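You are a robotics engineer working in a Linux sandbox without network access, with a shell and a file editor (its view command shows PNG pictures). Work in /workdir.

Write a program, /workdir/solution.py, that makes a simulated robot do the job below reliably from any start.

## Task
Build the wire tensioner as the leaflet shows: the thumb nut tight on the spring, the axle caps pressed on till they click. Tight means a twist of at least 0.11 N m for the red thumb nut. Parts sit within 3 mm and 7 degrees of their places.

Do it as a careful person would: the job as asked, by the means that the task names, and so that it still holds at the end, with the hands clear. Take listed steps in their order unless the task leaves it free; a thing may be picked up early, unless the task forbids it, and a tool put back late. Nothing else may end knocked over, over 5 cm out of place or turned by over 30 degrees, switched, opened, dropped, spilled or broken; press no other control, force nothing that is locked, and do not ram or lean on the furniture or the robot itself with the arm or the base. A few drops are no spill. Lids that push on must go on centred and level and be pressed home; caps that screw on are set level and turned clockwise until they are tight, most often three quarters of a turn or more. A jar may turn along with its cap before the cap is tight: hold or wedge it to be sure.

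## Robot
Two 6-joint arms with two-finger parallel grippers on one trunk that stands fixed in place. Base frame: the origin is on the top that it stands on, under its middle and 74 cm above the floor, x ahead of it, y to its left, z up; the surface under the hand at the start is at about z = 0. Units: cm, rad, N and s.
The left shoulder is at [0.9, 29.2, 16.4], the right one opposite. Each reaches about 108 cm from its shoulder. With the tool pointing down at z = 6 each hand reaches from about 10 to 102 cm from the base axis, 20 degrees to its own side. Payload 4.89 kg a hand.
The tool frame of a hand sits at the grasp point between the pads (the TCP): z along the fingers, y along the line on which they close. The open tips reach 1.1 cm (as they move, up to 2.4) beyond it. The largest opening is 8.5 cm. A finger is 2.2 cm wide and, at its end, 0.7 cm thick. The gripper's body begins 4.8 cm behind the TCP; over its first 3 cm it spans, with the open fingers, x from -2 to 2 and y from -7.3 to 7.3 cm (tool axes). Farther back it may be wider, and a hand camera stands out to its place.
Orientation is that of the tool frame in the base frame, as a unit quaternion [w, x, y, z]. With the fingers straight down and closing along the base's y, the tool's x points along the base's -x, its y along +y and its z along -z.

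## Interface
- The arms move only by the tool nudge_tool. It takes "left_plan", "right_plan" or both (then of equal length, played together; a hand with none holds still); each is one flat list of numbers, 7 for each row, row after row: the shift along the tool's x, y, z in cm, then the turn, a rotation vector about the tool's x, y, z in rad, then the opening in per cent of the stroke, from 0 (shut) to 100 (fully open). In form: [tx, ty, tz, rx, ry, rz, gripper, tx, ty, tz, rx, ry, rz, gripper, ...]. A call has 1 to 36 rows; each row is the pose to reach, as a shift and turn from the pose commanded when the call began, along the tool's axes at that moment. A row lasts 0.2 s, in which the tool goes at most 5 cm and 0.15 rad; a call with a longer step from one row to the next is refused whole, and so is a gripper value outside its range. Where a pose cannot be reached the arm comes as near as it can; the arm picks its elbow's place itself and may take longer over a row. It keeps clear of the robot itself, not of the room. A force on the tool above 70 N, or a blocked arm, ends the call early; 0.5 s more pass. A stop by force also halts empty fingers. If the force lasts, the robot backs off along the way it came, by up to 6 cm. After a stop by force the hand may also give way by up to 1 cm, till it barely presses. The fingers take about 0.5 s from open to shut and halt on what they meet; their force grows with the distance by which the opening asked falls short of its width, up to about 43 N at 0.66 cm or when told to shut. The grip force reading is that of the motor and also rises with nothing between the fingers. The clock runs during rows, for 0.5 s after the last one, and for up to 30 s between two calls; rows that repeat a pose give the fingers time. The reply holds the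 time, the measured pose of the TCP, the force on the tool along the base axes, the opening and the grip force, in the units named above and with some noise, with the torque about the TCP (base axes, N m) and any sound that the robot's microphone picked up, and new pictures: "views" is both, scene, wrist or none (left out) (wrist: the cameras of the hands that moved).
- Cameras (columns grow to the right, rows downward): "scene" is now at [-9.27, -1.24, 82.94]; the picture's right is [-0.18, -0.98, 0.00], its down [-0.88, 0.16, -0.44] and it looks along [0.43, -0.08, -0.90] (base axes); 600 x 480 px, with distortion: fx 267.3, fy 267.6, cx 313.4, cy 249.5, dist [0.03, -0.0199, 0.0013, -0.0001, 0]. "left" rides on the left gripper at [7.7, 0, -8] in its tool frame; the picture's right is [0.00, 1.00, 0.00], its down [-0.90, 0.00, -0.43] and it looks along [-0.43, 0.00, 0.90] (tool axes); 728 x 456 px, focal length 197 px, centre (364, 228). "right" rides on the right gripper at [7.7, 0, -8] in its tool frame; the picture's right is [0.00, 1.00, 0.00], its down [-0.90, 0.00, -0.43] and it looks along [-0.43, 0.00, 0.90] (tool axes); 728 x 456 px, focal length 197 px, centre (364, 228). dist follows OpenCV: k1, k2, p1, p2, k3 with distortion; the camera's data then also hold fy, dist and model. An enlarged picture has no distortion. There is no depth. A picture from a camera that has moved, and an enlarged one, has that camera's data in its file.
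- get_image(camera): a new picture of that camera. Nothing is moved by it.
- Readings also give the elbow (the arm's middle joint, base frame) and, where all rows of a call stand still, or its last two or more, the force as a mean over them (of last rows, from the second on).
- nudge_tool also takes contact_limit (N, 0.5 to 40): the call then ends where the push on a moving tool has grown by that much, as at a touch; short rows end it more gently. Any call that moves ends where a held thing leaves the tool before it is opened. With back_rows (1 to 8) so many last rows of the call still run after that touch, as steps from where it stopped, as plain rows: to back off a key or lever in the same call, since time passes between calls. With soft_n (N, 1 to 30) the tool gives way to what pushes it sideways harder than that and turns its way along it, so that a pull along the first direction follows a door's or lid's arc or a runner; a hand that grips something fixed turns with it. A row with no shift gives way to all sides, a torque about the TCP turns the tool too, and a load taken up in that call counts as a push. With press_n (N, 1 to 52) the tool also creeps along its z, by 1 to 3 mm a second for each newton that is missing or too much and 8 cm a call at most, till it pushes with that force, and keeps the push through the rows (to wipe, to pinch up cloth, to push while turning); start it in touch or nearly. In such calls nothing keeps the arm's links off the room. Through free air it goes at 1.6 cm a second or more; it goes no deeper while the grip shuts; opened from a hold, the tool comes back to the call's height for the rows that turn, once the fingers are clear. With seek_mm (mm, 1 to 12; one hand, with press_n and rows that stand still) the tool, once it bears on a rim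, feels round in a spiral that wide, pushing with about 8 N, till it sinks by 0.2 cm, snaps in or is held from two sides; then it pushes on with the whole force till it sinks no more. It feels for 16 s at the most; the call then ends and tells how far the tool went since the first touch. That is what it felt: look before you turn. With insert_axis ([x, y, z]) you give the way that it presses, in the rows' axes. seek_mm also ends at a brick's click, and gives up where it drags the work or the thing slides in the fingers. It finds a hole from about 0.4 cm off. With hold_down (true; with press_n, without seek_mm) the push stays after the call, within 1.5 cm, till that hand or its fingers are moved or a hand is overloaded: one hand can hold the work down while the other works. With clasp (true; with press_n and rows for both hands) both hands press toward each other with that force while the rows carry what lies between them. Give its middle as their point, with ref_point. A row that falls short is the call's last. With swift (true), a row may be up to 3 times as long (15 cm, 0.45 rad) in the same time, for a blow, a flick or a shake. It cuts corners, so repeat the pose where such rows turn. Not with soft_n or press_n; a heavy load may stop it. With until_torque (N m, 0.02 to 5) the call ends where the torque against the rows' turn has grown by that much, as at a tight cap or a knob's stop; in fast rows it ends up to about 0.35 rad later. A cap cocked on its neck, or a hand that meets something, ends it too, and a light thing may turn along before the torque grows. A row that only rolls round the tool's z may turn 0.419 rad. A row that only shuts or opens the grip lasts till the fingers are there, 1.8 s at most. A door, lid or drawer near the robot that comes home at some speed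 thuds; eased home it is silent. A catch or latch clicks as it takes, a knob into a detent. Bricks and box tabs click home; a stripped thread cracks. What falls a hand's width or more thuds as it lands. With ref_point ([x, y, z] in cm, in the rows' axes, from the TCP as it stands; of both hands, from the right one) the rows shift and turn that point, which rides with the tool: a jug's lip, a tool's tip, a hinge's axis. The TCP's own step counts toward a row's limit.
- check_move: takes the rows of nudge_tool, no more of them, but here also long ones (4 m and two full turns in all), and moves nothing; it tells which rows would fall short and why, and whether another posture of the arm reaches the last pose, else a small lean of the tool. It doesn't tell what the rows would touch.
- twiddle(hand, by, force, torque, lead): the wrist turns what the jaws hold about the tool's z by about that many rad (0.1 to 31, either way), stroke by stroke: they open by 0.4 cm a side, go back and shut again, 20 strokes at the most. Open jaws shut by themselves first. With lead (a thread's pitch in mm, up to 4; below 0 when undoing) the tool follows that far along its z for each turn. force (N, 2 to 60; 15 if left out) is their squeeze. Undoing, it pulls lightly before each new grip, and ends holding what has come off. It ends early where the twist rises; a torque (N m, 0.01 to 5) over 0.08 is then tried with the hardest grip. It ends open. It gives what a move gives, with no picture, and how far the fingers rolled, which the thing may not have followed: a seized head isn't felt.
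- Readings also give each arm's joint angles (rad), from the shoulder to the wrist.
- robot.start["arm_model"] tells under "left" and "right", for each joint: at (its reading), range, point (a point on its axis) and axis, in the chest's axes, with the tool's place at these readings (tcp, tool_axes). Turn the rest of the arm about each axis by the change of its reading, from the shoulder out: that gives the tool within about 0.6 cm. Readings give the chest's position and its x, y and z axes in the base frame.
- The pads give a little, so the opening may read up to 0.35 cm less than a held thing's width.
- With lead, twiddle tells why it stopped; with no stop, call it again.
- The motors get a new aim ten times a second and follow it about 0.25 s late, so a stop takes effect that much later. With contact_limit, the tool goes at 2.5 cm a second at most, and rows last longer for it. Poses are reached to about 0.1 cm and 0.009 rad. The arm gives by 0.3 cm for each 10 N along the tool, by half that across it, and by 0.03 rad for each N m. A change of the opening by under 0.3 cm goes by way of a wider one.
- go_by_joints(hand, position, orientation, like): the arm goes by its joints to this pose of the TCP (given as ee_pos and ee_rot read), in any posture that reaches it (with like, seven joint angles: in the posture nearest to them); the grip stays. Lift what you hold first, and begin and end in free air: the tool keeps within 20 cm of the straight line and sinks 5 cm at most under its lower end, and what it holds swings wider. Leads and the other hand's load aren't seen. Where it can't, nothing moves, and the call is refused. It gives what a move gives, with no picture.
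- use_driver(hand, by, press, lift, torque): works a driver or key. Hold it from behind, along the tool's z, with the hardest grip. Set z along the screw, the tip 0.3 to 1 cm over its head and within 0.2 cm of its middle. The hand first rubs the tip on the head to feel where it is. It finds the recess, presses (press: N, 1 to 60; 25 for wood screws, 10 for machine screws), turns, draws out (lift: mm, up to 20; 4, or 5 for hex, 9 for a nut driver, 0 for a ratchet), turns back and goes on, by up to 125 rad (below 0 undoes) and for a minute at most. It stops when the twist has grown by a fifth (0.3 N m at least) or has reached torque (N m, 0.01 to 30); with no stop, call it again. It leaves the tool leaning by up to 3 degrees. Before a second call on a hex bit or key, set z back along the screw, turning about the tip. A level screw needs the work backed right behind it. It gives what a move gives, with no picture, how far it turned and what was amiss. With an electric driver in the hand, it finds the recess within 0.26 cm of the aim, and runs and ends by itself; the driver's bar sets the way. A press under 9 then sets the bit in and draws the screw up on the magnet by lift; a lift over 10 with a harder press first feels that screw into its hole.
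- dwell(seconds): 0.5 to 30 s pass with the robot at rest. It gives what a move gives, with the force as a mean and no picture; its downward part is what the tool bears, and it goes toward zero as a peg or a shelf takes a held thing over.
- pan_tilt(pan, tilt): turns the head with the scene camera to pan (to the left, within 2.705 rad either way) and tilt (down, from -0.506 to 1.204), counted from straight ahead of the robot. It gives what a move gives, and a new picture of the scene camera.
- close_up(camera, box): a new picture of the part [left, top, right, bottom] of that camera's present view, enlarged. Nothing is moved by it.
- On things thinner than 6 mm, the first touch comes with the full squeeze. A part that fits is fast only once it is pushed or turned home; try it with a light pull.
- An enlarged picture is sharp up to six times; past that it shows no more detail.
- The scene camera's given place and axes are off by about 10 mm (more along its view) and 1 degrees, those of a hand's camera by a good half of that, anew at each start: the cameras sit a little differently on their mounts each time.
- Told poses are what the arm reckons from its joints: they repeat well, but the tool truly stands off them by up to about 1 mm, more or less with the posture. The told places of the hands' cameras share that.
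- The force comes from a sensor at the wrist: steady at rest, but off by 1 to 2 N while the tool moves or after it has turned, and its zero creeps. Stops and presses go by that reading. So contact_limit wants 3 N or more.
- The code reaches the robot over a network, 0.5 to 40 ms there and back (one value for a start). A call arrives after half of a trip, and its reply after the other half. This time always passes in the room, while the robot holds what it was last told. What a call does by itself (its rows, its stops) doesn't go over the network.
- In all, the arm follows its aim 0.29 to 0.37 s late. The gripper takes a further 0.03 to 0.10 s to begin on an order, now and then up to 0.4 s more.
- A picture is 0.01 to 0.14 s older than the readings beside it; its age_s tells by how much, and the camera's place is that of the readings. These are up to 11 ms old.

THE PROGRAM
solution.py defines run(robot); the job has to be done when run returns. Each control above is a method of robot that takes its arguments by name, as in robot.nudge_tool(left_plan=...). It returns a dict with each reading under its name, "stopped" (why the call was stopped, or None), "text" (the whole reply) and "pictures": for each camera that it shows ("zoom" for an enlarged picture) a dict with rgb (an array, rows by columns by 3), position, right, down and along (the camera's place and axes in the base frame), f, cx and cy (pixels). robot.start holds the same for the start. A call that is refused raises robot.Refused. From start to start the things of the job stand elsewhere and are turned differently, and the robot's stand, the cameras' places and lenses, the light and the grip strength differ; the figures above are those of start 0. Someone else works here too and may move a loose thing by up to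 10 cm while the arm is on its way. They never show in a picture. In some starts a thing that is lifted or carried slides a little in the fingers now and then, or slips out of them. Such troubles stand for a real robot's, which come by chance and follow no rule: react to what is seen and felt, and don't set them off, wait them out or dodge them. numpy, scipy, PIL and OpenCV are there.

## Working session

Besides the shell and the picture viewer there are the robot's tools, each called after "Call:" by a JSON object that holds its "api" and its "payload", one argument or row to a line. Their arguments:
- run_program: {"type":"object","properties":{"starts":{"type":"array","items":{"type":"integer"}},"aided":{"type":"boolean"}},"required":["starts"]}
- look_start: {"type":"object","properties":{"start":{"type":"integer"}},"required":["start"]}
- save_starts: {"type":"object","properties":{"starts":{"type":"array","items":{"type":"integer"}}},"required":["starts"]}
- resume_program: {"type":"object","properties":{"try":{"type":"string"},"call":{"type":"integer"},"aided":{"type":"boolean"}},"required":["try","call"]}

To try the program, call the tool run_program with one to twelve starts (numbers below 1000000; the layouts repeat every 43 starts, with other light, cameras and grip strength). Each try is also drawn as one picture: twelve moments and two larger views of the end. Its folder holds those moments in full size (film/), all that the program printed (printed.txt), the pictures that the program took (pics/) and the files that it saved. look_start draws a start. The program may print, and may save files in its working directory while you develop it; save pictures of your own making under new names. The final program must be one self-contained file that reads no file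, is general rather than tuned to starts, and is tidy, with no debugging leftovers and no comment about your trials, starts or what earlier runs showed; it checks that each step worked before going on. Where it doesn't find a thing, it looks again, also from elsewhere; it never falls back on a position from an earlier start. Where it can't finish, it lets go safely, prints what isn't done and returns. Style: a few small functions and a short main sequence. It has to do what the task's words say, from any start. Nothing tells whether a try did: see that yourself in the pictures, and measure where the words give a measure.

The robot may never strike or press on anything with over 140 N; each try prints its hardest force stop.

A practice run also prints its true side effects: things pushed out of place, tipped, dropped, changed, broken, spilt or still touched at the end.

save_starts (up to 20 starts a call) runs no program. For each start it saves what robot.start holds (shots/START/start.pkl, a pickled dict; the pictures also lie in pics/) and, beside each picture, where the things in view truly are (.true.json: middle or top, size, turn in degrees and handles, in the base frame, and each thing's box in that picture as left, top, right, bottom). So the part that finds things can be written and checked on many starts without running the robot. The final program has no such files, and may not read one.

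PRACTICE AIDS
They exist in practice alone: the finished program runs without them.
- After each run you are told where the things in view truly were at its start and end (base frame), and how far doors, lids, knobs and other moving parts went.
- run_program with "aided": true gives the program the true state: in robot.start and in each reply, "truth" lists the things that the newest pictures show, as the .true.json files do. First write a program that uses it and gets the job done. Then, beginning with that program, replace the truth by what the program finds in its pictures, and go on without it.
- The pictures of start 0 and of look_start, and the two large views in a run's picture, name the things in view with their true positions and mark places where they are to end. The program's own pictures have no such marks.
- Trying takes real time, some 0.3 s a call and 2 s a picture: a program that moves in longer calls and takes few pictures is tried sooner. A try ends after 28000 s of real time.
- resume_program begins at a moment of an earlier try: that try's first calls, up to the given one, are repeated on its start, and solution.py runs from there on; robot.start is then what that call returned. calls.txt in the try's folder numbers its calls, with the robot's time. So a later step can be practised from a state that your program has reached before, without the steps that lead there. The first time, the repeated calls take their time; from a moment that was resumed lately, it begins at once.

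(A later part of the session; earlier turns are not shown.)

View /tmp/o.png

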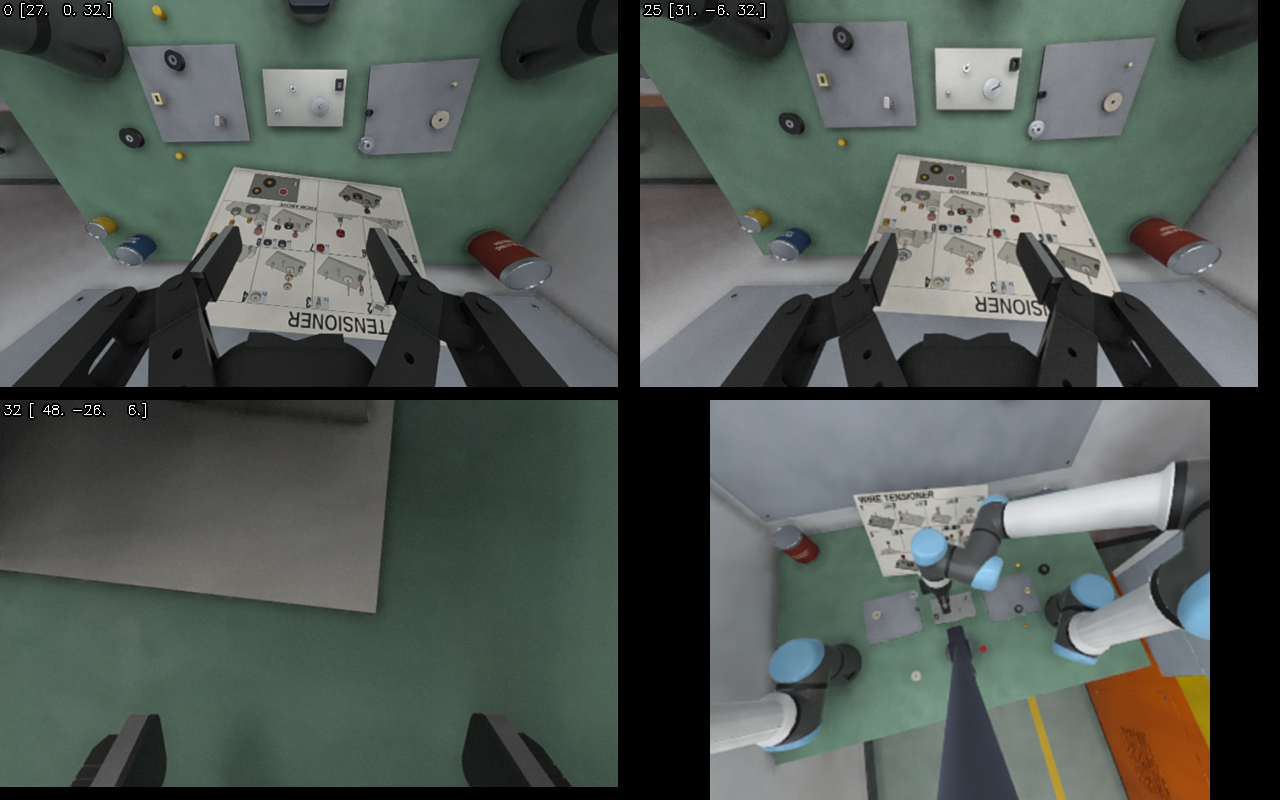

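```bash
cd /workdir && ls && wc src/*.py && cat mk.sh && cat src/a_geometry.py src/c_parts.py src/d_robot.py
```

```text
dev
mk.sh
pics
runs
shots
solution.py
src
start0
  135   597  4441 src/a_geometry.py
  176  1059  8677 src/b_fitting.py
   59   392  3261 src/c_parts.py
  243  1517 12032 src/d_robot.py
  229  1511 11519 src/e_finding.py
  252  1692 13279 src/f_planning.py
  529  2957 23600 src/g_job.py
 1623  9725 76809 total
#!/bin/bash
# ./mk.sh        -> solution.py with dev logging;  ./mk.sh final -> clean
if [ "$1" = final ]; then cat src/*.py > solution.py; else cat src/*.py $1 dev/spy.py > solution.py; fi
python3 -m py_compile solution.py && rm -rf __pycache__
"""Builds the wire tensioner: guide, felt pads, disc, spring, thumb nut, pulleys, axle caps.

The hand cameras find everything: colour gives candidates, and shape models fitted to the edges in
several views give poses. One arm works while the other stands parked. Units are cm, rad and N;
a pose is a 4 x 4 matrix, and most functions also take a stack of them.
"""
import itertools
import re
from collections import Counter, namedtuple
from contextlib import suppress
from functools import partial

import cv2
import numpy as np
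from numpy.linalg import inv, norm
from scipy.spatial.transform import Rotation

X, Y, Z = np.eye(3)


class Trouble(Exception):
    """A step did not work."""


class NoWay(Trouble):
    """The arm finds no clear way."""


# ---------------------------------------------------------------- geometry

def pose(place=(0, 0, 0), turn=(0, 0, 0)):
    place, turn = np.broadcast_arrays(np.asarray(place, float), np.asarray(turn, float))
    T = np.tile(np.eye(4), place.shape[:-1] + (1, 1))
    T[..., :3, :3] = Rotation.from_rotvec(turn.reshape(-1, 3).copy()).as_matrix().reshape(T[..., :3, :3].shape)
    T[..., :3, 3] = place
    return T


def about(axis, angles):
    return pose(turn=np.multiply.outer(angles, axis))


def place_of(T):
    return T[..., :3, 3]


def turn_of(T):
    return Rotation.from_matrix(T[..., :3, :3]).as_rotvec()


def yaw_of(T):
    return np.arctan2(T[..., 1, 0], T[..., 0, 0])


def tilt_of(T):
    return np.arccos(np.clip(T[..., 2, 2], -1, 1))


def apply(T, points):
    return np.asarray(points, float) @ np.swapaxes(T[..., :3, :3], -1, -2) + (
        place_of(T)[..., None, :] if T.ndim > 2 else place_of(T))


def products(*stacks):
    """Every product of one pose from each stack, the first stack varying slowest."""
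    result = np.eye(4)[None]
    for stack in stacks:
        result = (result[:, None] @ np.reshape(stack, (1, -1, 4, 4))).reshape(-1, 4, 4)
    return result


def unit(v):
    return v / (norm(v, axis=-1, keepdims=True) + 1e-12)


def wrap(angle):
    return (angle + np.pi) % (2 * np.pi) - np.pi


def circle(count):
    return np.arange(count) * 2 * np.pi / count


def grid(*axes):
    return np.array(list(itertools.product(*axes)), float)


class Solid:
    """A box, or a cylinder along its z."""

    def __init__(self, T, half, is_round=False):
        self.T, self.half, self.is_round = T, np.asarray(half, float), is_round

    def moved(self, T):
        return Solid(T @ self.T, self.half, self.is_round)

    def distance(self, points):
        p = (points - place_of(self.T)) @ self.T[:3, :3]
        if self.is_round:
            q = np.stack([np.hypot(p[..., 0], p[..., 1]), np.abs(p[..., 2])], -1) - self.half[1:]
        else:
            q = np.abs(p) - self.half
        return norm(np.maximum(q, 0), axis=-1) + np.minimum(q.max(-1), 0)


def box(length, width, low, high, at=(0, 0)):
    return Solid(pose([*at, (low + high) / 2]), [length / 2, width / 2, (high - low) / 2])


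def cylinder(diameter, low, high, at=(0, 0)):
    return Solid(pose([*at, (low + high) / 2]), [diameter / 2, diameter / 2, (high - low) / 2], True)


def corners(solid, levels=2):
    """Points along the upright edges of a box or round a cylinder, at so many levels."""
    plan = [(np.cos(a), np.sin(a)) for a in circle(24)] if solid.is_round else grid([-1, 1], [-1, 1])
    return apply(solid.T, [(x, y, z) for z in np.linspace(-1, 1, levels) for x, y in plan] * solid.half)


def distance(solids, points):
    return np.min([solid.distance(points) for solid in solids] + [np.full(points.shape[:-1], 99.0)], 0)


def hidden(points, eye, solids):
    """Which points have a solid between them and the eye."""
    if not solids:
        return np.zeros(len(points), bool)
    frames, half = np.array([s.T for s in solids]), np.array([s.half for s in solids])[..., None] - 0.01
    turned = np.swapaxes(frames[:, :3, :3], 1, 2)
    start, way = turned @ (points.T - frames[:, :3, 3:]), turned @ (eye - points).T + 1e-9
    middle, spread = -start / way, np.abs(half / way)
    enter, leave = np.maximum((middle - spread).max(1), 0), np.minimum((middle + spread).min(1), 1)
    nearest = np.clip(-(start * way)[:, :2].sum(1) / (way[:, :2] ** 2).sum(1), enter, leave)
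    aside = np.hypot(start[:, 0] + nearest * way[:, 0], start[:, 1] + nearest * way[:, 1])
    return ((enter < leave) & ((aside < half[:, 0]) | [[not s.is_round] for s in solids])).any(0)

# ---------------------------------------------------------------- the things of the job

PLATE_TOP, SEAT_TOP, STUD_TOP, COLLAR_TOP, AXLE_TOP, SOCKET_TOP = 1.6, 2.2, 8.2, 2.4, 4.8, 3.0
STUD, MIDDLE_AXLE, CORNER_AXLE, SOCKET = (-3.0, 1.4), (2.2, -1.8), (5.6, 2.2), (-6.6, -2.4)
AXLES = (MIDDLE_AXLE, CORNER_AXLE)
PLATE = Shape([box(15.95, 9.95, 0.16, 1.54), box(1.44, 1.84, 1.54, SOCKET_TOP, SOCKET),
               cylinder(3.6, 1.54, 2.12, STUD), cylinder(0.55, 2.12, 6.25, STUD), cylinder(0.6, 6.25, 8.1, STUD),
               *[cylinder(1.17, 1.54, 2.3, axle) for axle in AXLES],
               *[cylinder(0.58, 2.3, 4.75, axle) for axle in AXLES]], spacing=0.2)
BRAKE_BOARD = Shape([box(20, 17, 0, 0.8), cylinder(0.6, 0.8, 1.6, (-6.3, -4.7))], spacing=0.3)
PULLEY_BOARD = Shape([box(20, 17, 0, 0.8), box(1.6, 2.05, 0.8, 2.1, (6.7, 0))], spacing=0.3)
LEAFLET_FOOT = pose([0, -9.4, 0], -0.46 * X)
LEAFLET = Shape([box(42, 0.1, 0, 29.6).moved(LEAFLET_FOOT)], spacing=0.5,
                bulk=[box(42, 12, 0, 29.6, (0, 5.9)).moved(LEAFLET_FOOT)])
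UPRIGHT, LYING, INVERTED = about(Y, np.array([0, np.pi / 2, np.pi]))


class Kind(Shape):
    """A kind of part. Its frame is at its middle, with z upward as it is to sit."""

    def __init__(self, name, colour, solids, rings=(), band=None, reversible=False):
        super().__init__(solids, rings)
        self.name, self.colour, self.reversible, self.is_round = name, colour, reversible, solids[0].is_round
        self.corners = np.concatenate([corners(solid) for solid in solids])
        self.radius, self.height = self.corners[:, 1].max(), np.ptp(self.corners[:, 2])
        self.band = band or (2 * self.radius, -self.height / 2, self.height / 2)
        self.symmetries = about(Z, circle(24 if self.is_round else 2))


def ring_kind(name, colour, width, height, diameters):
    rings = [(diameter, side * height / 2) for diameter in diameters for side in (-1, 1)]
    return Kind(name, colour, [cylinder(width, -height / 2, height / 2)], rings, reversible=True)


FELT = ring_kind("felt pad", "beige", 3.4, 0.88, [0.7])
SPRING = ring_kind("spring", "dark", 1.35, 1.75, [1.05])
NUT = ring_kind("thumb nut", "red", 2.35, 1.25, [0.76])
LARGE_PULLEY = ring_kind("large pulley", "dark", 4.4, 1.2, [1.41, 0.79])
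SMALL_PULLEY = ring_kind("small pulley", "dark", 3.0, 1.2, [1.41, 0.79])
DISC = Kind("pressure disc", "steel", [cylinder(3.58, -0.6, -0.42), cylinder(2.0, -0.42, 0.58)],
            [(0.8, 0.58), (0.8, -0.6)], band=(2.0, -0.3, 0.6))
CAP = Kind("axle cap", "yellow", [cylinder(1.4, -0.8, 0.56), cylinder(1.0, 0.775, 0.78)],
           [(0.7, -0.8), (1.41, 0.3)], band=(1.4, -0.8, 0.6))
GUIDE = Kind("wire guide", "steel", [box(0.96, 1.95, -0.4, 1.8), box(0.6, 1.0, -1.8, -0.4),
                                     cylinder(1.15, -0.55, 0.55).moved(pose(0.72 * Z) @ LYING)], band=(2.0, -0.3, 1.7))
KINDS = (NUT, CAP, LARGE_PULLEY, SMALL_PULLEY, SPRING, FELT, DISC, GUIDE)


class Thing:
    """A shape at a pose."""

    def __init__(self, shape, T, score=1.0):
        self.shape, self.T, self.score, self.place = shape, T, score, place_of(T)
        self.solids = [solid.moved(T) for solid in shape.bulk]


def solids_of(things):
    return [solid for thing in things for solid in thing.solids]

# ---------------------------------------------------------------- the robot's body

SIDES = {"left": 1, "right": -1}
BASE_X, BASE_Y, SHOULDER_Z = 6.0, 42.0, 16.4
UPPER_ARM, FOREARM, SIDE_STEP, WRIST_STEP, HAND_LENGTH = 42.5, 39.2, 13.4, 10.0, 24.2
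FULL_GAP, FINGER_HALF_WIDTH, TIP_EDGE = 8.5, 1.1, 0.93
ROLL_LIMIT, REARMOST = 2.95, -1.9
PARKED, READY = (-1.8, 22.0, 71.0), (-0.85, 48.0, 36.0)
DOWN = about(Y, np.pi)
CAMERA = pose([7.68, 0, -7.97]) @ about(Y, -0.4445) @ about(Z, np.pi / 2)
MAST = [cylinder(11, 0, 5.5), cylinder(8, 0, 10), box(16, 5.6, 9.3, 12), box(22, 22, 70, 95, (-10, 0)),
        cylinder(4.6, 0, 66).moved(pose([-1, 0, 10], -0.15 * Y))]
BASES = [cylinder(diameter, 0, high, (BASE_X, side * BASE_Y))
         for side in SIDES.values() for diameter, high in ((15.4, 4), (13, 24))]
GUARDS = [cylinder(diameter, 0, high, (BASE_X, side * BASE_Y))  # the robot keeps its open hand out of these
          for side in SIDES.values() for diameter, high in ((21.6, 7.5), (18, 25.5))]
FAR_CORNERS = [box(30, 40, 0, 13, (69.5, side * 58)) for side in SIDES.values()]  # outside the working area


def tip_reach(gap):
    """How far the finger tips stand out beyond the TCP."""
    return np.interp(gap, [2.1, 3.4, 4.7, 6.4, 8.5], [2.41, 2.33, 2.14, 1.77, 1.1])


def finger_balls(gap):
    """Balls (x, y, z, radius) in the tool frame that cover the pads."""
    y, tip = gap / 2, tip_reach(gap)
    balls = [(x, y + dy, tip, 0) for x in np.linspace(-1, 1, 5) * FINGER_HALF_WIDTH for dy in (0, 0.7)]
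    balls += [(x, y + 0.55, tip - back, 0.65) for x in (-0.55, 0.55) for back in (0.9, 1.9, 2.9)]
    return np.concatenate([balls, np.array(balls) * [1, -1, 1, 1]])


def hand_balls(gap):
    """Balls in the tool frame that cover the links, the gripper's body, the camera and the wrist."""
    knuckle = np.array([0, gap / 2 + 1.4, tip_reach(gap) - 4.9, 1.9])
    side = np.concatenate([np.linspace(knuckle, [0, 5.6, -7.8, 1.9], 4), [(0, 1.5, -7.8, 3)]])
    middle = [(0, 0, z, 4.3) for z in (-10.5, -14, -17.5, -21)] + [(7.9, 0, -9.5, 2.8), (5, 0, -12, 2.2)]
    return np.concatenate([side, side * [1, -1, 1, 1], middle])


def gripper_solids(gap):
    """What of the gripper hides things from its camera, in the tool frame."""
    y, tip = gap / 2, tip_reach(gap)
    return [box(4.4, 8, -14, -4.6)] + [solid for side in (-1, 1) for solid in (
        box(2.4, 1.3, tip - 4, tip + 0.1, (0, side * (y + 0.65))), box(4.0, 4.5, -9, tip - 3.7, (0, side * (y + 1.75))))]


def in_base(T, balls):
    points = apply(T, balls[:, :3])
    return np.concatenate([points, np.broadcast_to(balls[:, 3:], points.shape[:-1] + (1,))], -1)


class Posture:
    """Where the links of an arm are for a stack of tool poses."""

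    def __init__(self, side, T):
        self.shoulder = np.array([BASE_X, side * BASE_Y, SHOULDER_Z])
        self.wrist = place_of(T) - HAND_LENGTH * T[:, :3, 2]
        dx, dy, _ = (self.wrist - self.shoulder).T
        self.azimuth = np.arctan2(side * dy, dx) + np.arcsin(SIDE_STEP / np.maximum(np.hypot(dx, dy), SIDE_STEP))
        c, s = np.cos(self.azimuth), np.sin(self.azimuth)
        ahead, self.inward = np.stack([c, side * s, 0 * c], 1), np.stack([s, -side * c, 0 * c], 1)
        outward = unit(side * np.cross(self.inward, T[:, :3, 2]))
        self.roll = np.arctan2((outward * T[:, :3, 1]).sum(1), -(outward * T[:, :3, 0]).sum(1))
        self.knob = self.wrist - WRIST_STEP * outward
        self.forearm_end = self.knob - SIDE_STEP * self.inward
        reach, rise = ((self.forearm_end - self.shoulder) * ahead).sum(1), self.knob[:, 2] - SHOULDER_Z
        span = np.hypot(reach, rise)
        lift = np.arctan2(rise, reach) + np.arccos(
            np.clip((UPPER_ARM ** 2 + span ** 2 - FOREARM ** 2) / (2 * UPPER_ARM * span), -1, 1))
        self.elbow = self.shoulder + UPPER_ARM * (np.cos(lift)[:, None] * ahead + np.sin(lift)[:, None] * Z)
        self.reach = ((place_of(T) - self.shoulder) * ahead).sum(1)
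        self.leeway = np.min([10 * (ROLL_LIMIT - np.abs(self.roll)), span - 16, 3 * (80.6 - span), reach - 8,
                              20 * (self.azimuth - REARMOST)], 0)

    @staticmethod
    def chain(start, end, count, radius):
        points = np.linspace(start, end, count, axis=1)
        return np.concatenate([points, np.full(points.shape[:-1] + (1,), radius)], -1)

    def upper_balls(self):
        joint = self.shoulder + SIDE_STEP * self.inward
        return np.concatenate([self.chain(self.shoulder + 0 * joint, joint, 4, 7.0),
                               self.chain(joint, self.elbow + SIDE_STEP * self.inward, 10, 6.0)], 1)

    def lower_balls(self):
        return np.concatenate([self.chain(self.wrist, self.knob, 3, 5.6),
                               self.chain(self.knob, self.forearm_end, 3, 5.6),
                               self.chain(self.forearm_end, self.elbow, 9, 5.2)], 1)


def polar_pose(side, azimuth, reach, height):
    """The tool pointing down with its camera toward the arm's base; the azimuth counts outward."""
    c, s = np.cos(azimuth), np.sin(azimuth)
    place = [BASE_X + reach * c + SIDE_STEP * s, side * (BASE_Y + reach * s - SIDE_STEP * c), height]
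    return pose(place, side * azimuth * Z) @ DOWN


def ball_gaps(these, those):
    between = norm(these[..., :, None, :3] - those[..., None, :, :3], axis=-1)
    return (between - these[..., :, None, 3] - those[..., None, :, 3]).min((-1, -2))


def line(side, start, end, step=4.0):
    """Poses from start to end, rolling the way that the wrist's range allows."""
    ends = Posture(side, np.array([start, end]))
    natural = side * np.diff(ends.azimuth)[0] - np.diff(ends.roll)[0]
    w, _, _, z = np.roll(Rotation.from_matrix(end[:3, :3] @ start[:3, :3].T).as_quat(), 1)
    swing = natural + wrap(2 * np.arctan2(z, w) - natural)
    lean = turn_of(about(Z, -swing) @ end @ inv(start))
    shift = place_of(end) - place_of(start)
    count = int(max(norm(shift) / step, (abs(swing) + norm(lean)) / 0.13)) + 1
    share = np.arange(1, count + 1) / count
    path = about(Z, share * swing) @ about(lean, share) @ start
    path[:, :3, 3] = place_of(start) + np.outer(share, shift)
    return path


def raised(T, height):
    """The pose lifted straight up to that height, if it is lower."""
    return pose(max(height - T[2, 3], 0) * Z) @ T


class Arm:
    """One arm with its gripper and its camera."""

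    def __init__(self, robot, name):
        self.robot, self.name, self.side = robot, name, SIDES[name]
        self.reply, self.opening, self.clicks = robot.start, FULL_GAP, 0
        self.mount = np.eye(4)  # how the camera sits off its told place
        self.near_error = 0.0  # how far along the tool's x the camera misplaces what is between the fingers
        self.missed = []  # tool poses that it has lately failed to get to
        self.table = self.plate = None  # the table's colour and the plate's pose, as this arm sees them
        self.held, self.span = None, 0  # the part between the fingers, in the tool frame, and its width

    def read(self, what):
        return self.reply[f"{self.name}_{what}"]

    def ask(self, control, **arguments):
        try:
            return getattr(self.robot, control)(**arguments)
        except self.robot.Refused as refusal:
            raise Trouble(f"{control} was refused: {refusal}") from None

    def call(self, control, **arguments):
        """Runs a control that moves the arm; returns why it was stopped, or None."""
        self.reply = self.ask(control, **arguments)
        self.clicks += bool(re.search(r"heard:.*(snap|click)", self.reply["text"]))
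        return self.reply["stopped"]

    @property
    def tool(self):
        T = pose(self.read("ee_pos"))
        T[:3, :3] = Rotation.from_quat(np.roll(self.read("ee_rot"), -1)).as_matrix()
        return T

    @property
    def load(self):
        """What it holds, in the base frame, as a list."""
        return [Thing(self.held.shape, self.tool @ self.held.T)] if self.held else []

    def range_to(self, places):
        return norm((places - [BASE_X, self.side * BASE_Y, 0])[..., :2], axis=-1)

    def has_missed(self, T):
        return any(norm((T - other) * [6, 6, 6, 1]) < 3 for other in self.missed)

    def rows(self, path):
        local = inv(self.tool) @ np.array(path)
        turns = turn_of(local)
        for before, turn in zip(turns, turns[1:]):
            if norm(turn - before) > np.pi:
                turn -= 2 * np.pi * unit(turn)
        grip = np.full((len(local), 1), np.clip(100 * self.opening / FULL_GAP, 0, 100))
        return {f"{self.name}_plan": np.hstack([place_of(local), turns, grip]).ravel().tolist()}

    def can_follow(self, path):
        some = path[::-(len(path) // 30 + 1)][::-1]
        with suppress(Trouble):
            return "every row is in reach" in self.ask("check_move", **self.rows(some))["text"]
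        return False

    def follow(self, path):
        for first in range(0, len(path), 20):
            stretch = list(path[first:first + 20])
            stopped = self.call("nudge_tool", **self.rows(stretch + stretch[-1:]))
            miss = inv(stretch[-1]) @ self.tool
            if stopped or norm(place_of(miss)) > 0.8 or norm(turn_of(miss)) > 0.06:
                raise Trouble(f"the {self.name} arm did not get there: {stopped or 'it fell short'}")

    def straight(self, goal, step=3.0):
        self.follow(line(self.side, self.tool, goal, step))

    def feel_to(self, goal, force=5):
        """Goes slowly toward the goal until it touches something; returns the distance that is left."""
        path = line(self.side, self.tool, goal, max(0.25, norm(place_of(goal - self.tool)) / 32))
        self.call("nudge_tool", **self.rows([*path, goal]), contact_limit=force)
        return norm(place_of(goal - self.tool))

    def press(self, force, **options):
        """Pushes straight down."""
        down = (-self.tool[2, :3]).tolist()
        return self.call("nudge_tool", **self.rows([self.tool] * 6), press_n=force, insert_axis=down, **options)

    def grip(self, opening):
        self.opening = opening
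        self.call("nudge_tool", **self.rows([self.tool] * 3))

    def sweep(self, *stations):
        """Goes round its own base through stations (azimuth, reach, height)."""
        path = [self.tool]
        for station in stations:
            path += list(line(self.side, path[-1], polar_pose(self.side, *station)))
        self.follow(path[1:])

    def park(self):
        """Swings in over the table and folds up over its own base, out of the other arm's way."""
        if norm(place_of(self.tool - polar_pose(self.side, *PARKED))) < 2:
            return
        posture, height = Posture(self.side, self.tool[None]), self.tool[2, 3]
        azimuth, reach = posture.azimuth[0], posture.reach[0]
        if azimuth > 0.5:
            self.sweep(*[(a, reach, height) for a in np.linspace(azimuth, 0.3, 8)[1:]])
            azimuth = 0.3
        self.straight(raised(self.tool, 40))
        self.sweep((azimuth, 36, 54), *[(a, *PARKED[1:]) for a in np.linspace(azimuth, PARKED[0], 10)])

    def unpark(self):
        self.sweep(*[(a, *PARKED[1:]) for a in np.linspace(PARKED[0], READY[0], 5)], (READY[0], 34, 56), READY)

    def view(self, target=None, radius=None):
        """A picture of the hand camera: the whole of it, or enlarged round a target."""
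        if target is None:
            return View(self.ask("get_image", camera=self.name)["pictures"][self.name], self)
        x, y, z = apply(inv(self.tool @ CAMERA @ self.mount), target)
        whole = self.robot.start["pictures"][self.name]
        size = np.array(whole["rgb"].shape[1::-1])
        half = size * np.clip(whole["f"] * radius * norm([x, y, z]) / z ** 2 / size[1], 1 / 12, 1 / 2)
        middle = np.clip(size / 2 + whole["f"] * np.array([x, y]) / z, half, size - half)
        frame = [int(round(v)) for v in (*(middle - half), *(middle + half))]
        return View(self.ask("close_up", camera=self.name, box=frame)["pictures"]["zoom"], self)
```

```bash
cd /workdir && cat src/b_fitting.py src/e_finding.py
```

```text
# ---------------------------------------------------------------- fitting shapes to pictures

class View:
    """A picture of a hand camera, with the camera's pose."""

    def __init__(self, picture, arm):
        self.arm = arm
        self.rgb = picture["rgb"].astype(np.float32)
        self.f, self.centre = picture["f"], np.array([picture["cx"], picture["cy"]]) - 0.5
        self.told = pose(picture["position"])
        self.told[:3, :3] = Rotation.from_matrix(np.array([picture[k] for k in ("right", "down", "along")]).T).as_matrix()
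        self.tool = self.told @ inv(CAMERA)
        self.gripper = [solid.moved(self.tool) for solid in gripper_solids(arm.read("finger_gap"))]
        self.slopes = {}

    @property
    def camera(self):
        return self.told @ self.arm.mount

    def project(self, points, camera=None):
        camera = self.camera if camera is None else camera
        local = (points - place_of(camera)) @ camera[:3, :3]
        return self.centre + self.f * local[..., :2] / np.maximum(local[..., 2:], 0.1)

    def scale(self, point):
        """Pixels for each cm at a point."""
        return self.f / max((point - place_of(self.camera)) @ self.camera[:3, 2], 1.0)

    def frames(self, points):
        pixels = self.project(points)
        return ((pixels > 2) & (pixels < np.array(self.rgb.shape[1::-1]) - 3)).all(-1)

    def shows(self, points, solids=()):
        """Which points are in the picture, and hidden neither by the gripper nor by the solids."""
        return self.frames(points) & ~hidden(points, place_of(self.camera), [*self.gripper, *solids])

    def slope(self, pixels, normals, blur):
        """How strong an edge runs across the normals at the pixels, from 0 to 1."""
        blur = max(0.8, 2 ** (round(2 * np.log2(blur)) / 2))
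        if blur not in self.slopes:
            light = np.sqrt(cv2.GaussianBlur(self.rgb, (0, 0), blur) + 4)
            grey = light.mean(2, keepdims=True)
            light = (grey + 2 * (light - grey)) * blur
            self.slopes[blur] = [cv2.Sobel(light, -1, *order, ksize=1) for order in ((1, 0), (0, 1))]
        dx, dy = (sample(image, pixels) for image in self.slopes[blur])
        across = norm(dx * normals[..., :1] + dy * normals[..., 1:], axis=-1)
        along = norm(dx * normals[..., 1:] - dy * normals[..., :1], axis=-1)
        strength = np.maximum(across - along, 0)
        return strength / (strength + 1.0)


def sample(image, pixels):
    flat = pixels.reshape(-1, pixels.shape[-2], 2).astype(np.float32)
    return cv2.remap(image, flat, None, cv2.INTER_LINEAR).reshape(pixels.shape[:-1] + (-1,))


class Shape:
    """Solids, and circles drawn on them, whose edges a picture shows; the bulk is what to keep clear of."""

    def __init__(self, solids, rings=(), spacing=0.12, bulk=None):
        self.solids, self.spacing, self.bulk = solids, spacing, bulk or solids
        pieces = [self.ring(pose(z * Z), diameter / 2) for diameter, z in rings]
        for solid in solids:
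            for end in (-1, 1):
                pieces += [self.ring(solid.T @ pose(end * solid.half * Z), solid.half[0])] if solid.is_round else [
                    self.edge(solid.T, solid.half * np.roll([-1, end, other], k), solid.half * np.roll([1, end, other], k))
                    for other in (-1, 1) for k in range(3)]
        self.fixed = np.concatenate(pieces)

    def ring(self, T, radius):
        angles = circle(max(12, int(2 * np.pi * radius / self.spacing)))
        outward = np.stack([np.cos(angles), np.sin(angles), 0 * angles], 1)
        return np.stack([apply(T, radius * outward), np.cross(Z, outward) @ T[:3, :3].T], 1)

    def edge(self, T, start, end):
        count = max(1, int(norm(end - start) / self.spacing))
        points = apply(T, start + np.outer((np.arange(count) + 0.5) / count, end - start))
        return np.stack([points, np.tile(T[:3, :3] @ unit(end - start), (count, 1))], 1)

    def outline(self, T, view, others=()):
        """The edge points that the view shows of the shape at T, and their directions, in its own frame."""
        eye, pieces = apply(inv(T), place_of(view.camera)), [self.fixed]
        for solid in self.solids:
            x, y, _ = apply(inv(solid.T), eye)
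            if solid.is_round and np.hypot(x, y) > 1.5 * solid.half[0]:
                for angle in np.arctan2(y, x) + np.array([-1, 1]) * np.arccos(solid.half[0] / np.hypot(x, y)):
                    flank = solid.half * [np.cos(angle), np.sin(angle), 1]
                    pieces.append(self.edge(solid.T, flank * [1, 1, -1], flank))
        edges = np.concatenate(pieces)
        edges = edges[~hidden(edges[:, 0], eye, self.solids)]
        edges = edges[view.shows(apply(T, edges[:, 0]), others)]
        return edges[:, 0], edges[:, 1]


def drawn(shape, T, view, others):
    """The shape's edge points in its own frame, their pixels and their normals in the picture."""
    points, directions = shape.outline(T, view, others)
    pixels = view.project(apply(T, points))
    ahead = unit(view.project(apply(T, points + 0.01 * directions)) - pixels)
    return points, pixels, ahead[:, ::-1] * [1, -1]


def match(shape, T, views, blur, shifts=np.zeros((1, 3)), others=()):
    """How well the shape's edges lie on the views' edges, for each shift of the pose."""
    total, count = np.zeros(len(shifts)), 10
    for view in views:
        points, _, normals = drawn(shape, T, view, others)
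        every = max(1, int(blur / shape.spacing))
        if len(points):
            pixels = view.project(apply(T, points[::every]) + shifts[:, None])
            total += every * view.slope(pixels, normals[::every], blur * view.scale(place_of(T))).sum(1)
            count += every * len(points[::every])
    return total / count


def nearest_edges(shape, T, view, reach, others):
    """Edge points of the shape, each with the picture's edge nearest to it and a weight."""
    points, pixels, normals = drawn(shape, T, view, others)
    if not len(points):
        return points, pixels, normals, np.zeros(0)
    reach = max(reach * view.scale(place_of(T)), 2.5)
    steps = np.linspace(-reach, reach, 17)
    strength = view.slope(pixels[:, None] + steps[:, None] * normals[:, None], normals[:, None], reach / 5)
    before, at, after = strength[:, :-2], strength[:, 1:-1], strength[:, 2:]
    peaks = at * (at >= before) * (at > after) * (1 - 0.6 * (steps[1:-1] / reach) ** 2)
    best = np.arange(len(points)), peaks.argmax(1)
    between = 0.5 * (after[best] - before[best]) / np.maximum(2 * at[best] - before[best] - after[best], 1e-6)
    offsets = steps[1:-1][best[1]] + np.clip(between, -0.5, 0.5) * (steps[1] - steps[0])
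    return points, pixels + offsets[:, None] * normals, normals / reach, peaks[best]


def refine(shape, views, model, spread, reaches, others=()):
    """Fits model(numbers) -> (pose, camera mount or None) to the edges; spread is each number's prior."""
    spread = np.asarray(spread, float)
    numbers = np.zeros(len(spread))
    for reach in reaches:
        T, mount = model(numbers)
        if mount is not None:
            views[0].arm.mount = mount
        found = [nearest_edges(shape, T, view, reach, others) for view in views]
        weights = np.concatenate([edges[3] for edges in found])

        def misses(numbers):
            T, mount = model(numbers)
            return np.concatenate([
                ((view.project(apply(T, points), None if mount is None else view.told @ mount) - pixels) * normals).sum(1)
                for view, (points, pixels, normals, _) in zip(views, found)])

        miss = misses(numbers)
        slopes = np.stack([(misses(numbers + step) - miss) / 1e-4 for step in 1e-4 * np.eye(len(numbers))], 1)
        change = np.zeros(len(numbers))
        for width in (1.0, 0.5, 0.3, 0.3):
            weighted = slopes.T * weights / (1 + ((miss + slopes @ change) / width) ** 2) ** 2
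            change = -np.linalg.solve(weighted @ slopes + np.diag(spread ** -2), weighted @ miss + numbers / spread ** 2)
        numbers += change
    return model(numbers)


def narrowing(reach):
    return np.geomspace(reach, 0.05, 7)


def fit(shape, T, views, reach, spread=(1, 1, 1, 0.5, 0.5, 0.5), frame=np.eye(4), others=()):
    """Refines a pose; spread tells how freely it may shift along and turn about the frame's axes."""
    pivot = frame.copy()
    pivot[:3, 3] = place_of(T)
    free = np.flatnonzero(spread)

    def model(numbers):
        move = np.zeros(6)
        move[free] = numbers
        return pivot @ pose(move[:3], move[3:]) @ inv(pivot) @ T, None

    return refine(shape, views, model, np.asarray(spread)[free], narrowing(reach), others)[0]


# ---------------------------------------------------------------- finding things

CELL = 0.1
COLOURS = ("red", "yellow", "dark", "beige", "steel")
LIKELY, SURE = 0.15, 0.42


def table_colour(view):
    pixels = view.rgb.reshape(-1, 3)
    red, green, blue = pixels.T
    return np.median(pixels[(green > 1.12 * red) & (green > 1.03 * blue) & (green > 40)], 0)


def search(shape, T, views, half, yaws, blur, keep=4):
    """The poses near T, standing on the table, at which the shape fits the views best."""
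    steps = np.arange(-half, half + 0.01, blur * 1.5)
    shifts, found = grid(steps, steps, [0]), []
    for yaw in yaws:
        scores = match(shape, T @ about(Z, yaw), views, blur, shifts)
        found.append((scores.max(), pose(shifts[scores.argmax()]) @ T @ about(Z, yaw)))
    found.sort(key=lambda entry: -entry[0])
    return [fit(shape, T, views, 3 * blur, (2, 2, 0, 0, 0, 0.2)) for _, T in found[:keep]]


def find_fixture(shape, T, views, half=10.0):
    poses = search(shape, T, views, half, np.linspace(-0.6, 0.6, 17), 0.4)
    return max((Thing(shape, T, match(shape, T, views, 0.12)[0]) for T in poses), key=lambda thing: thing.score)


def ground(fixtures, points):
    """The height of the surface under the points: the table, a board or the plate."""
    height = np.zeros(len(points))
    for thing in fixtures:
        slab = thing.solids[0]
        if thing.shape is not LEAFLET:
            over = slab.distance(points * [1, 1, 0] + slab.T[2, 3] * Z) <= 0
            height[over] = slab.T[2, 3] + slab.half[2]
    return height


def widened(mask, reach):
    size = 2 * round(reach / CELL) + 1
    return cv2.dilate(mask.astype(np.uint8), cv2.getStructuringElement(cv2.MORPH_ELLIPSE, (size, size))) > 0


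def hull(mask):
    cells = np.zeros(mask.shape, np.uint8)
    if mask.any():
        cv2.fillConvexPoly(cells, cv2.convexHull(cv2.findNonZero(mask.astype(np.uint8))), 1)
    return cells > 0


def smoothed(image, reach):
    return cv2.GaussianBlur(image.astype(np.float32), (0, 0), reach / CELL)


class Chart:
    """A view laid flat on the table round a place; for each colour, where it shows and where it could."""

    def __init__(self, view, middle, half, fixtures, known):
        xs, ys = (np.arange(middle[k] - half[k], middle[k] + half[k], CELL) for k in (0, 1))
        self.view, self.eye = view, place_of(view.camera)
        self.points = np.stack(np.broadcast_arrays(xs[:, None], ys, 0.0), -1)
        soft = cv2.GaussianBlur(view.rgb, (0, 0), max(0.7, 0.06 * view.scale(middle)))
        red, green, blue = np.log((sample(soft, view.project(self.points)) + 3) / (view.arm.table + 3)).transpose(2, 0, 1)
        light, warm, cool = (red + green + blue) / 3, red - green, blue - green
        slabs = [thing.solids[0] for thing in fixtures if thing.shape is not LEAFLET]
        table = ~self.shadow(slabs)
        tops = self.shadow([Solid(slab.T @ pose(slab.half * Z), slab.half * [1, 1, 0] + 0.02) for slab in slabs])
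        off_table = ~hull(~widened(table & ((np.hypot(warm, cool) > 0.12) | (light < -0.6)), 0.5))
        covered = off_table | ~view.frames(self.points) | self.shadow(view.gripper + MAST + BASES + FAR_CORNERS)
        uprights = self.shadow([solid for solid in solids_of([*fixtures, *known]) if solid not in slabs])
        plain = ~widened(covered | uprights, 0.4) & ~(widened(~table, 0.3) & widened(~tops, 0.3))
        sharp = np.hypot(*np.gradient(smoothed(light, 0.06), CELL)) * ~widened(~plain, 0.1)
        self.open = {"dark": plain, "beige": plain, "steel": plain}
        for colour in ("red", "yellow"):
            alike = [thing for thing in known if thing.shape.colour == colour]
            leaflet = [thing for thing in fixtures if thing.shape is LEAFLET]
            self.open[colour] = ~widened(covered | self.shadow(solids_of(alike + leaflet)), 0.4)
        self.masks = {"red": warm > 0.8, "yellow": (cool < -0.35) & (warm > 0.15),
                      "dark": (light < -0.35) & (cool > 0.07),
                      "beige": (warm - cool > 0.145) & (warm < 0.45) & (cool > -0.15) & (light > -0.4),
                      "steel": ~widened(~widened(plain & ((sharp > 0.55) | (table & (warm > 0.13))), 0.5), 0.5)}

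    def shadow(self, solids):
        """The cells that the solids hide."""
        cells = np.zeros(self.points.shape[:2], np.uint8)
        for solid in solids:
            points = corners(solid, 2 + int(solid.half[2])) - self.eye
            points = points[points[:, 2] < -1]
            flat = (self.eye - points * self.eye[2] / points[:, 2:] - self.points[0, 0])[:, 1::-1]
            if len(flat):
                cv2.fillConvexPoly(cells, cv2.convexHull(np.int32(flat * 16 / CELL)), 1, shift=4)
        return cells > 0

    def near(self, point, reach):
        return norm(self.points - point, axis=-1) < reach

    def lifted(self, point, height):
        """The point at that height on the line of sight to a point of the table."""
        return point + (self.eye - point) * height / self.eye[2]

    def agreement(self, thing, mask):
        """How well the mask fills the thing's outline and ends there, from 0 to 1."""
        inside, free = self.shadow(thing.solids), self.open[thing.shape.colour]
        margin = 0.6 if thing.shape.colour == "steel" else 0.2
        around = widened(inside, margin + 0.4) & ~widened(inside, margin)
        fill, spill = ((mask & cells & free).sum() / ((cells & free).sum() + 10) for cells in (inside, around))
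        return min(fill / 0.8, 1) * (1 - spill / 2)


def attitudes(kind):
    """Groups of ways in which a part may rest: upright, on the edge of something, upside down and lying."""
    ends = [UPRIGHT] if kind.reversible else [UPRIGHT, INVERTED]
    if not kind.is_round:
        return [*(about(Z, circle(24)[:12]) @ end for end in ends),
                *(about(Z, circle(24)) @ LYING @ about(Z, roll) for roll in (0, np.pi / 2))]
    return [*(end[None] for end in ends), *(about(Z, circle(8)) @ about(Y, 0.4) @ end for end in ends),
            about(Z, circle(20)[:10 * len(ends)]) @ LYING]


def rest_height(kind, T):
    return -(kind.corners @ T[2, :3]).min()


def settled(kind, T, views, fixtures):
    """The pose put flat on the ground and fitted there, where it nearly is so."""
    if kind.is_round:
        T = pose(place_of(T), np.arctan2(T[1, 2], T[0, 2]) * Z) @ about(Y, tilt_of(T))
    face = np.round(T[2, :3] * 0.51)
    flat = T @ pose(turn=np.cross(face, T[2, :3]))
    flat[2, 3] = rest_height(kind, flat) + ground(fixtures, place_of(T)[None])[0]
    level = np.ptp(ground(fixtures, apply(T, 1.2 * kind.corners))) == 0
    if face @ T[2, :3] < np.cos(0.25 if level else 0.11) or abs(flat[2, 3] - T[2, 3]) > 0.5:
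        return T
    return fit(kind, flat, views, 0.25, (1, 1, 0, 0, 0, 0.2), others=solids_of(fixtures))


def rough_fit(kind, T, chart, views):
    """The pose shifted across and along the chart's line of sight to where it fits best, and how well."""
    across = grid(*[np.linspace(-1, 1, 11)] * 2, [0])
    T = pose(across[match(kind, T, [chart.view], 0.14, across).argmax()]) @ T
    along = np.outer([0, -0.3, 0.3, -0.6, 0.6, -0.9, 0.9], unit(chart.eye - place_of(T)))
    scores = match(kind, T, views, 0.12, along) - 0.03 * norm(along, axis=1)
    return Thing(kind, pose(along[scores.argmax()]) @ T, scores.max())


def likelihood(kind, T, fixtures):
    """Less than 1 for a pose that is off the ground, sunk into it or upside down."""
    points = apply(T, kind.corners)
    afloat = (points[:, 2] - ground(fixtures, points)).min()
    doubt = (0.3 if afloat > 0 else 0.6) * (1 - np.exp(-(afloat / 0.5) ** 2))
    return (1 - doubt) * (0.9 if tilt_of(T) > 2.4 and not kind.reversible else 1)


def best_first(things):
    return sorted(things, key=lambda thing: -thing.score)


def locate(kind, chart, mask, seed, views, fixtures):
    """The part of that kind which fits best at a seed of the chart's mask."""
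    for _ in range(4):
        seed = chart.points[mask & chart.near(seed, kind.height / 4 + kind.radius + 0.5)].mean(0)
    blocks = [solid for solid in solids_of(fixtures) if solid.distance(seed) < 8]
    floor, things = ground(fixtures, chart.lifted(seed, 1.5)[None])[0], []
    for group in attitudes(kind):
        poses = [pose(chart.lifted(seed, floor + rest_height(kind, T))) @ T for T in group]
        for rough in best_first(rough_fit(kind, T, chart, views) for T in poses)[:2]:
            T = fit(kind, rough.T, views, 0.35, (0.5, 0.5, 0.2, 0.2, 0.2, 0.2), others=blocks)
            T = settled(kind, T, views, fixtures)
            score = match(kind, T, views, 0.04, others=blocks)[0] * likelihood(kind, T, fixtures)
            things.append(Thing(kind, T, score * chart.agreement(Thing(kind, T), mask)))
    return best_first(things)[0]


def darkness(T, views, mark, beside):
    """How much darker the upper side of one ring (radius, height) on a part shows than that of another."""
    outward = about(Z, circle(24))[:, :3, 0]
    rings = np.array([apply(T, radius * outward + height * Z) for radius, height in (mark, beside)])
    rings = rings[:, rings[0, :, 2] > T[2, 3] + 0.4]
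    dark, light = np.ones(2) + sum(sample(view.rgb, view.project(rings)).sum((1, 2))
                                   for view in views if rings.size and view.shows(rings[0]).all())
    return 1 - dark / light


def right_way_up(thing, views, earlier):
    """The thing, turned over if need be: a cap by its groove or hole, a part with like ends as it was known to be."""
    kind, ways = thing.shape, [thing.T, thing.T @ INVERTED]
    if kind is not CAP:
        same = [old for old in earlier if old.shape is kind and norm(old.place - thing.place) < 3]
        over = kind.reversible and bool(same) and same[0].T[:3, 2] @ thing.T[:3, 2] < -0.5
    elif abs(thing.T[2, 2]) > 0.7:
        upright = int(thing.T[2, 2] > 0)
        over = upright == (darkness(ways[upright], views, (0.15, -0.8), (0.47, -0.8)) > 0.1)
    else:
        over = np.argmax([max(darkness(T, views, (0.7, z), (0.7, z - 0.15)) for z in np.linspace(0.2, 0.4, 9))
                          for T in ways])
    return Thing(kind, ways[int(over)], thing.score)


def distinct(things):
    """The things without those that lie within a surer one, the surest first."""
    kept = []
    for thing in best_first(things):
        if distance(solids_of(kept), thing.place) > 0.3:
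            kept.append(thing)
    return kept


def find_parts(charts, kinds, fixtures):
    """The parts that the charts show, the surest first."""
    found = []
    for colour, chart in itertools.product(COLOURS, charts):
        choice = [kind for kind in kinds if kind.colour == colour]
        sure = [thing for thing in found if thing.score > SURE or thing.shape.colour == colour]
        mask = chart.masks[colour] & chart.open[colour] & ~widened(chart.shadow(solids_of(sure)), 0.5)
        for _ in range(6 if choice else 0):
            density = smoothed(mask, 0.4)
            if density.max() < 0.55:
                break
            seed = chart.points.reshape(-1, 3)[density.argmax()]
            views = [c.view for c in charts if c is chart or c.view.shows(chart.lifted(seed, 1.2)[None])[0]]
            thing = best_first(locate(kind, chart, mask, seed, views, fixtures) for kind in choice)[0]
            mask = mask & ~chart.near(seed, 1.2)
            if thing.score > LIKELY:
                found.append(thing)
                mask &= ~widened(chart.shadow(thing.solids), 0.5)
    return distinct(found)
```

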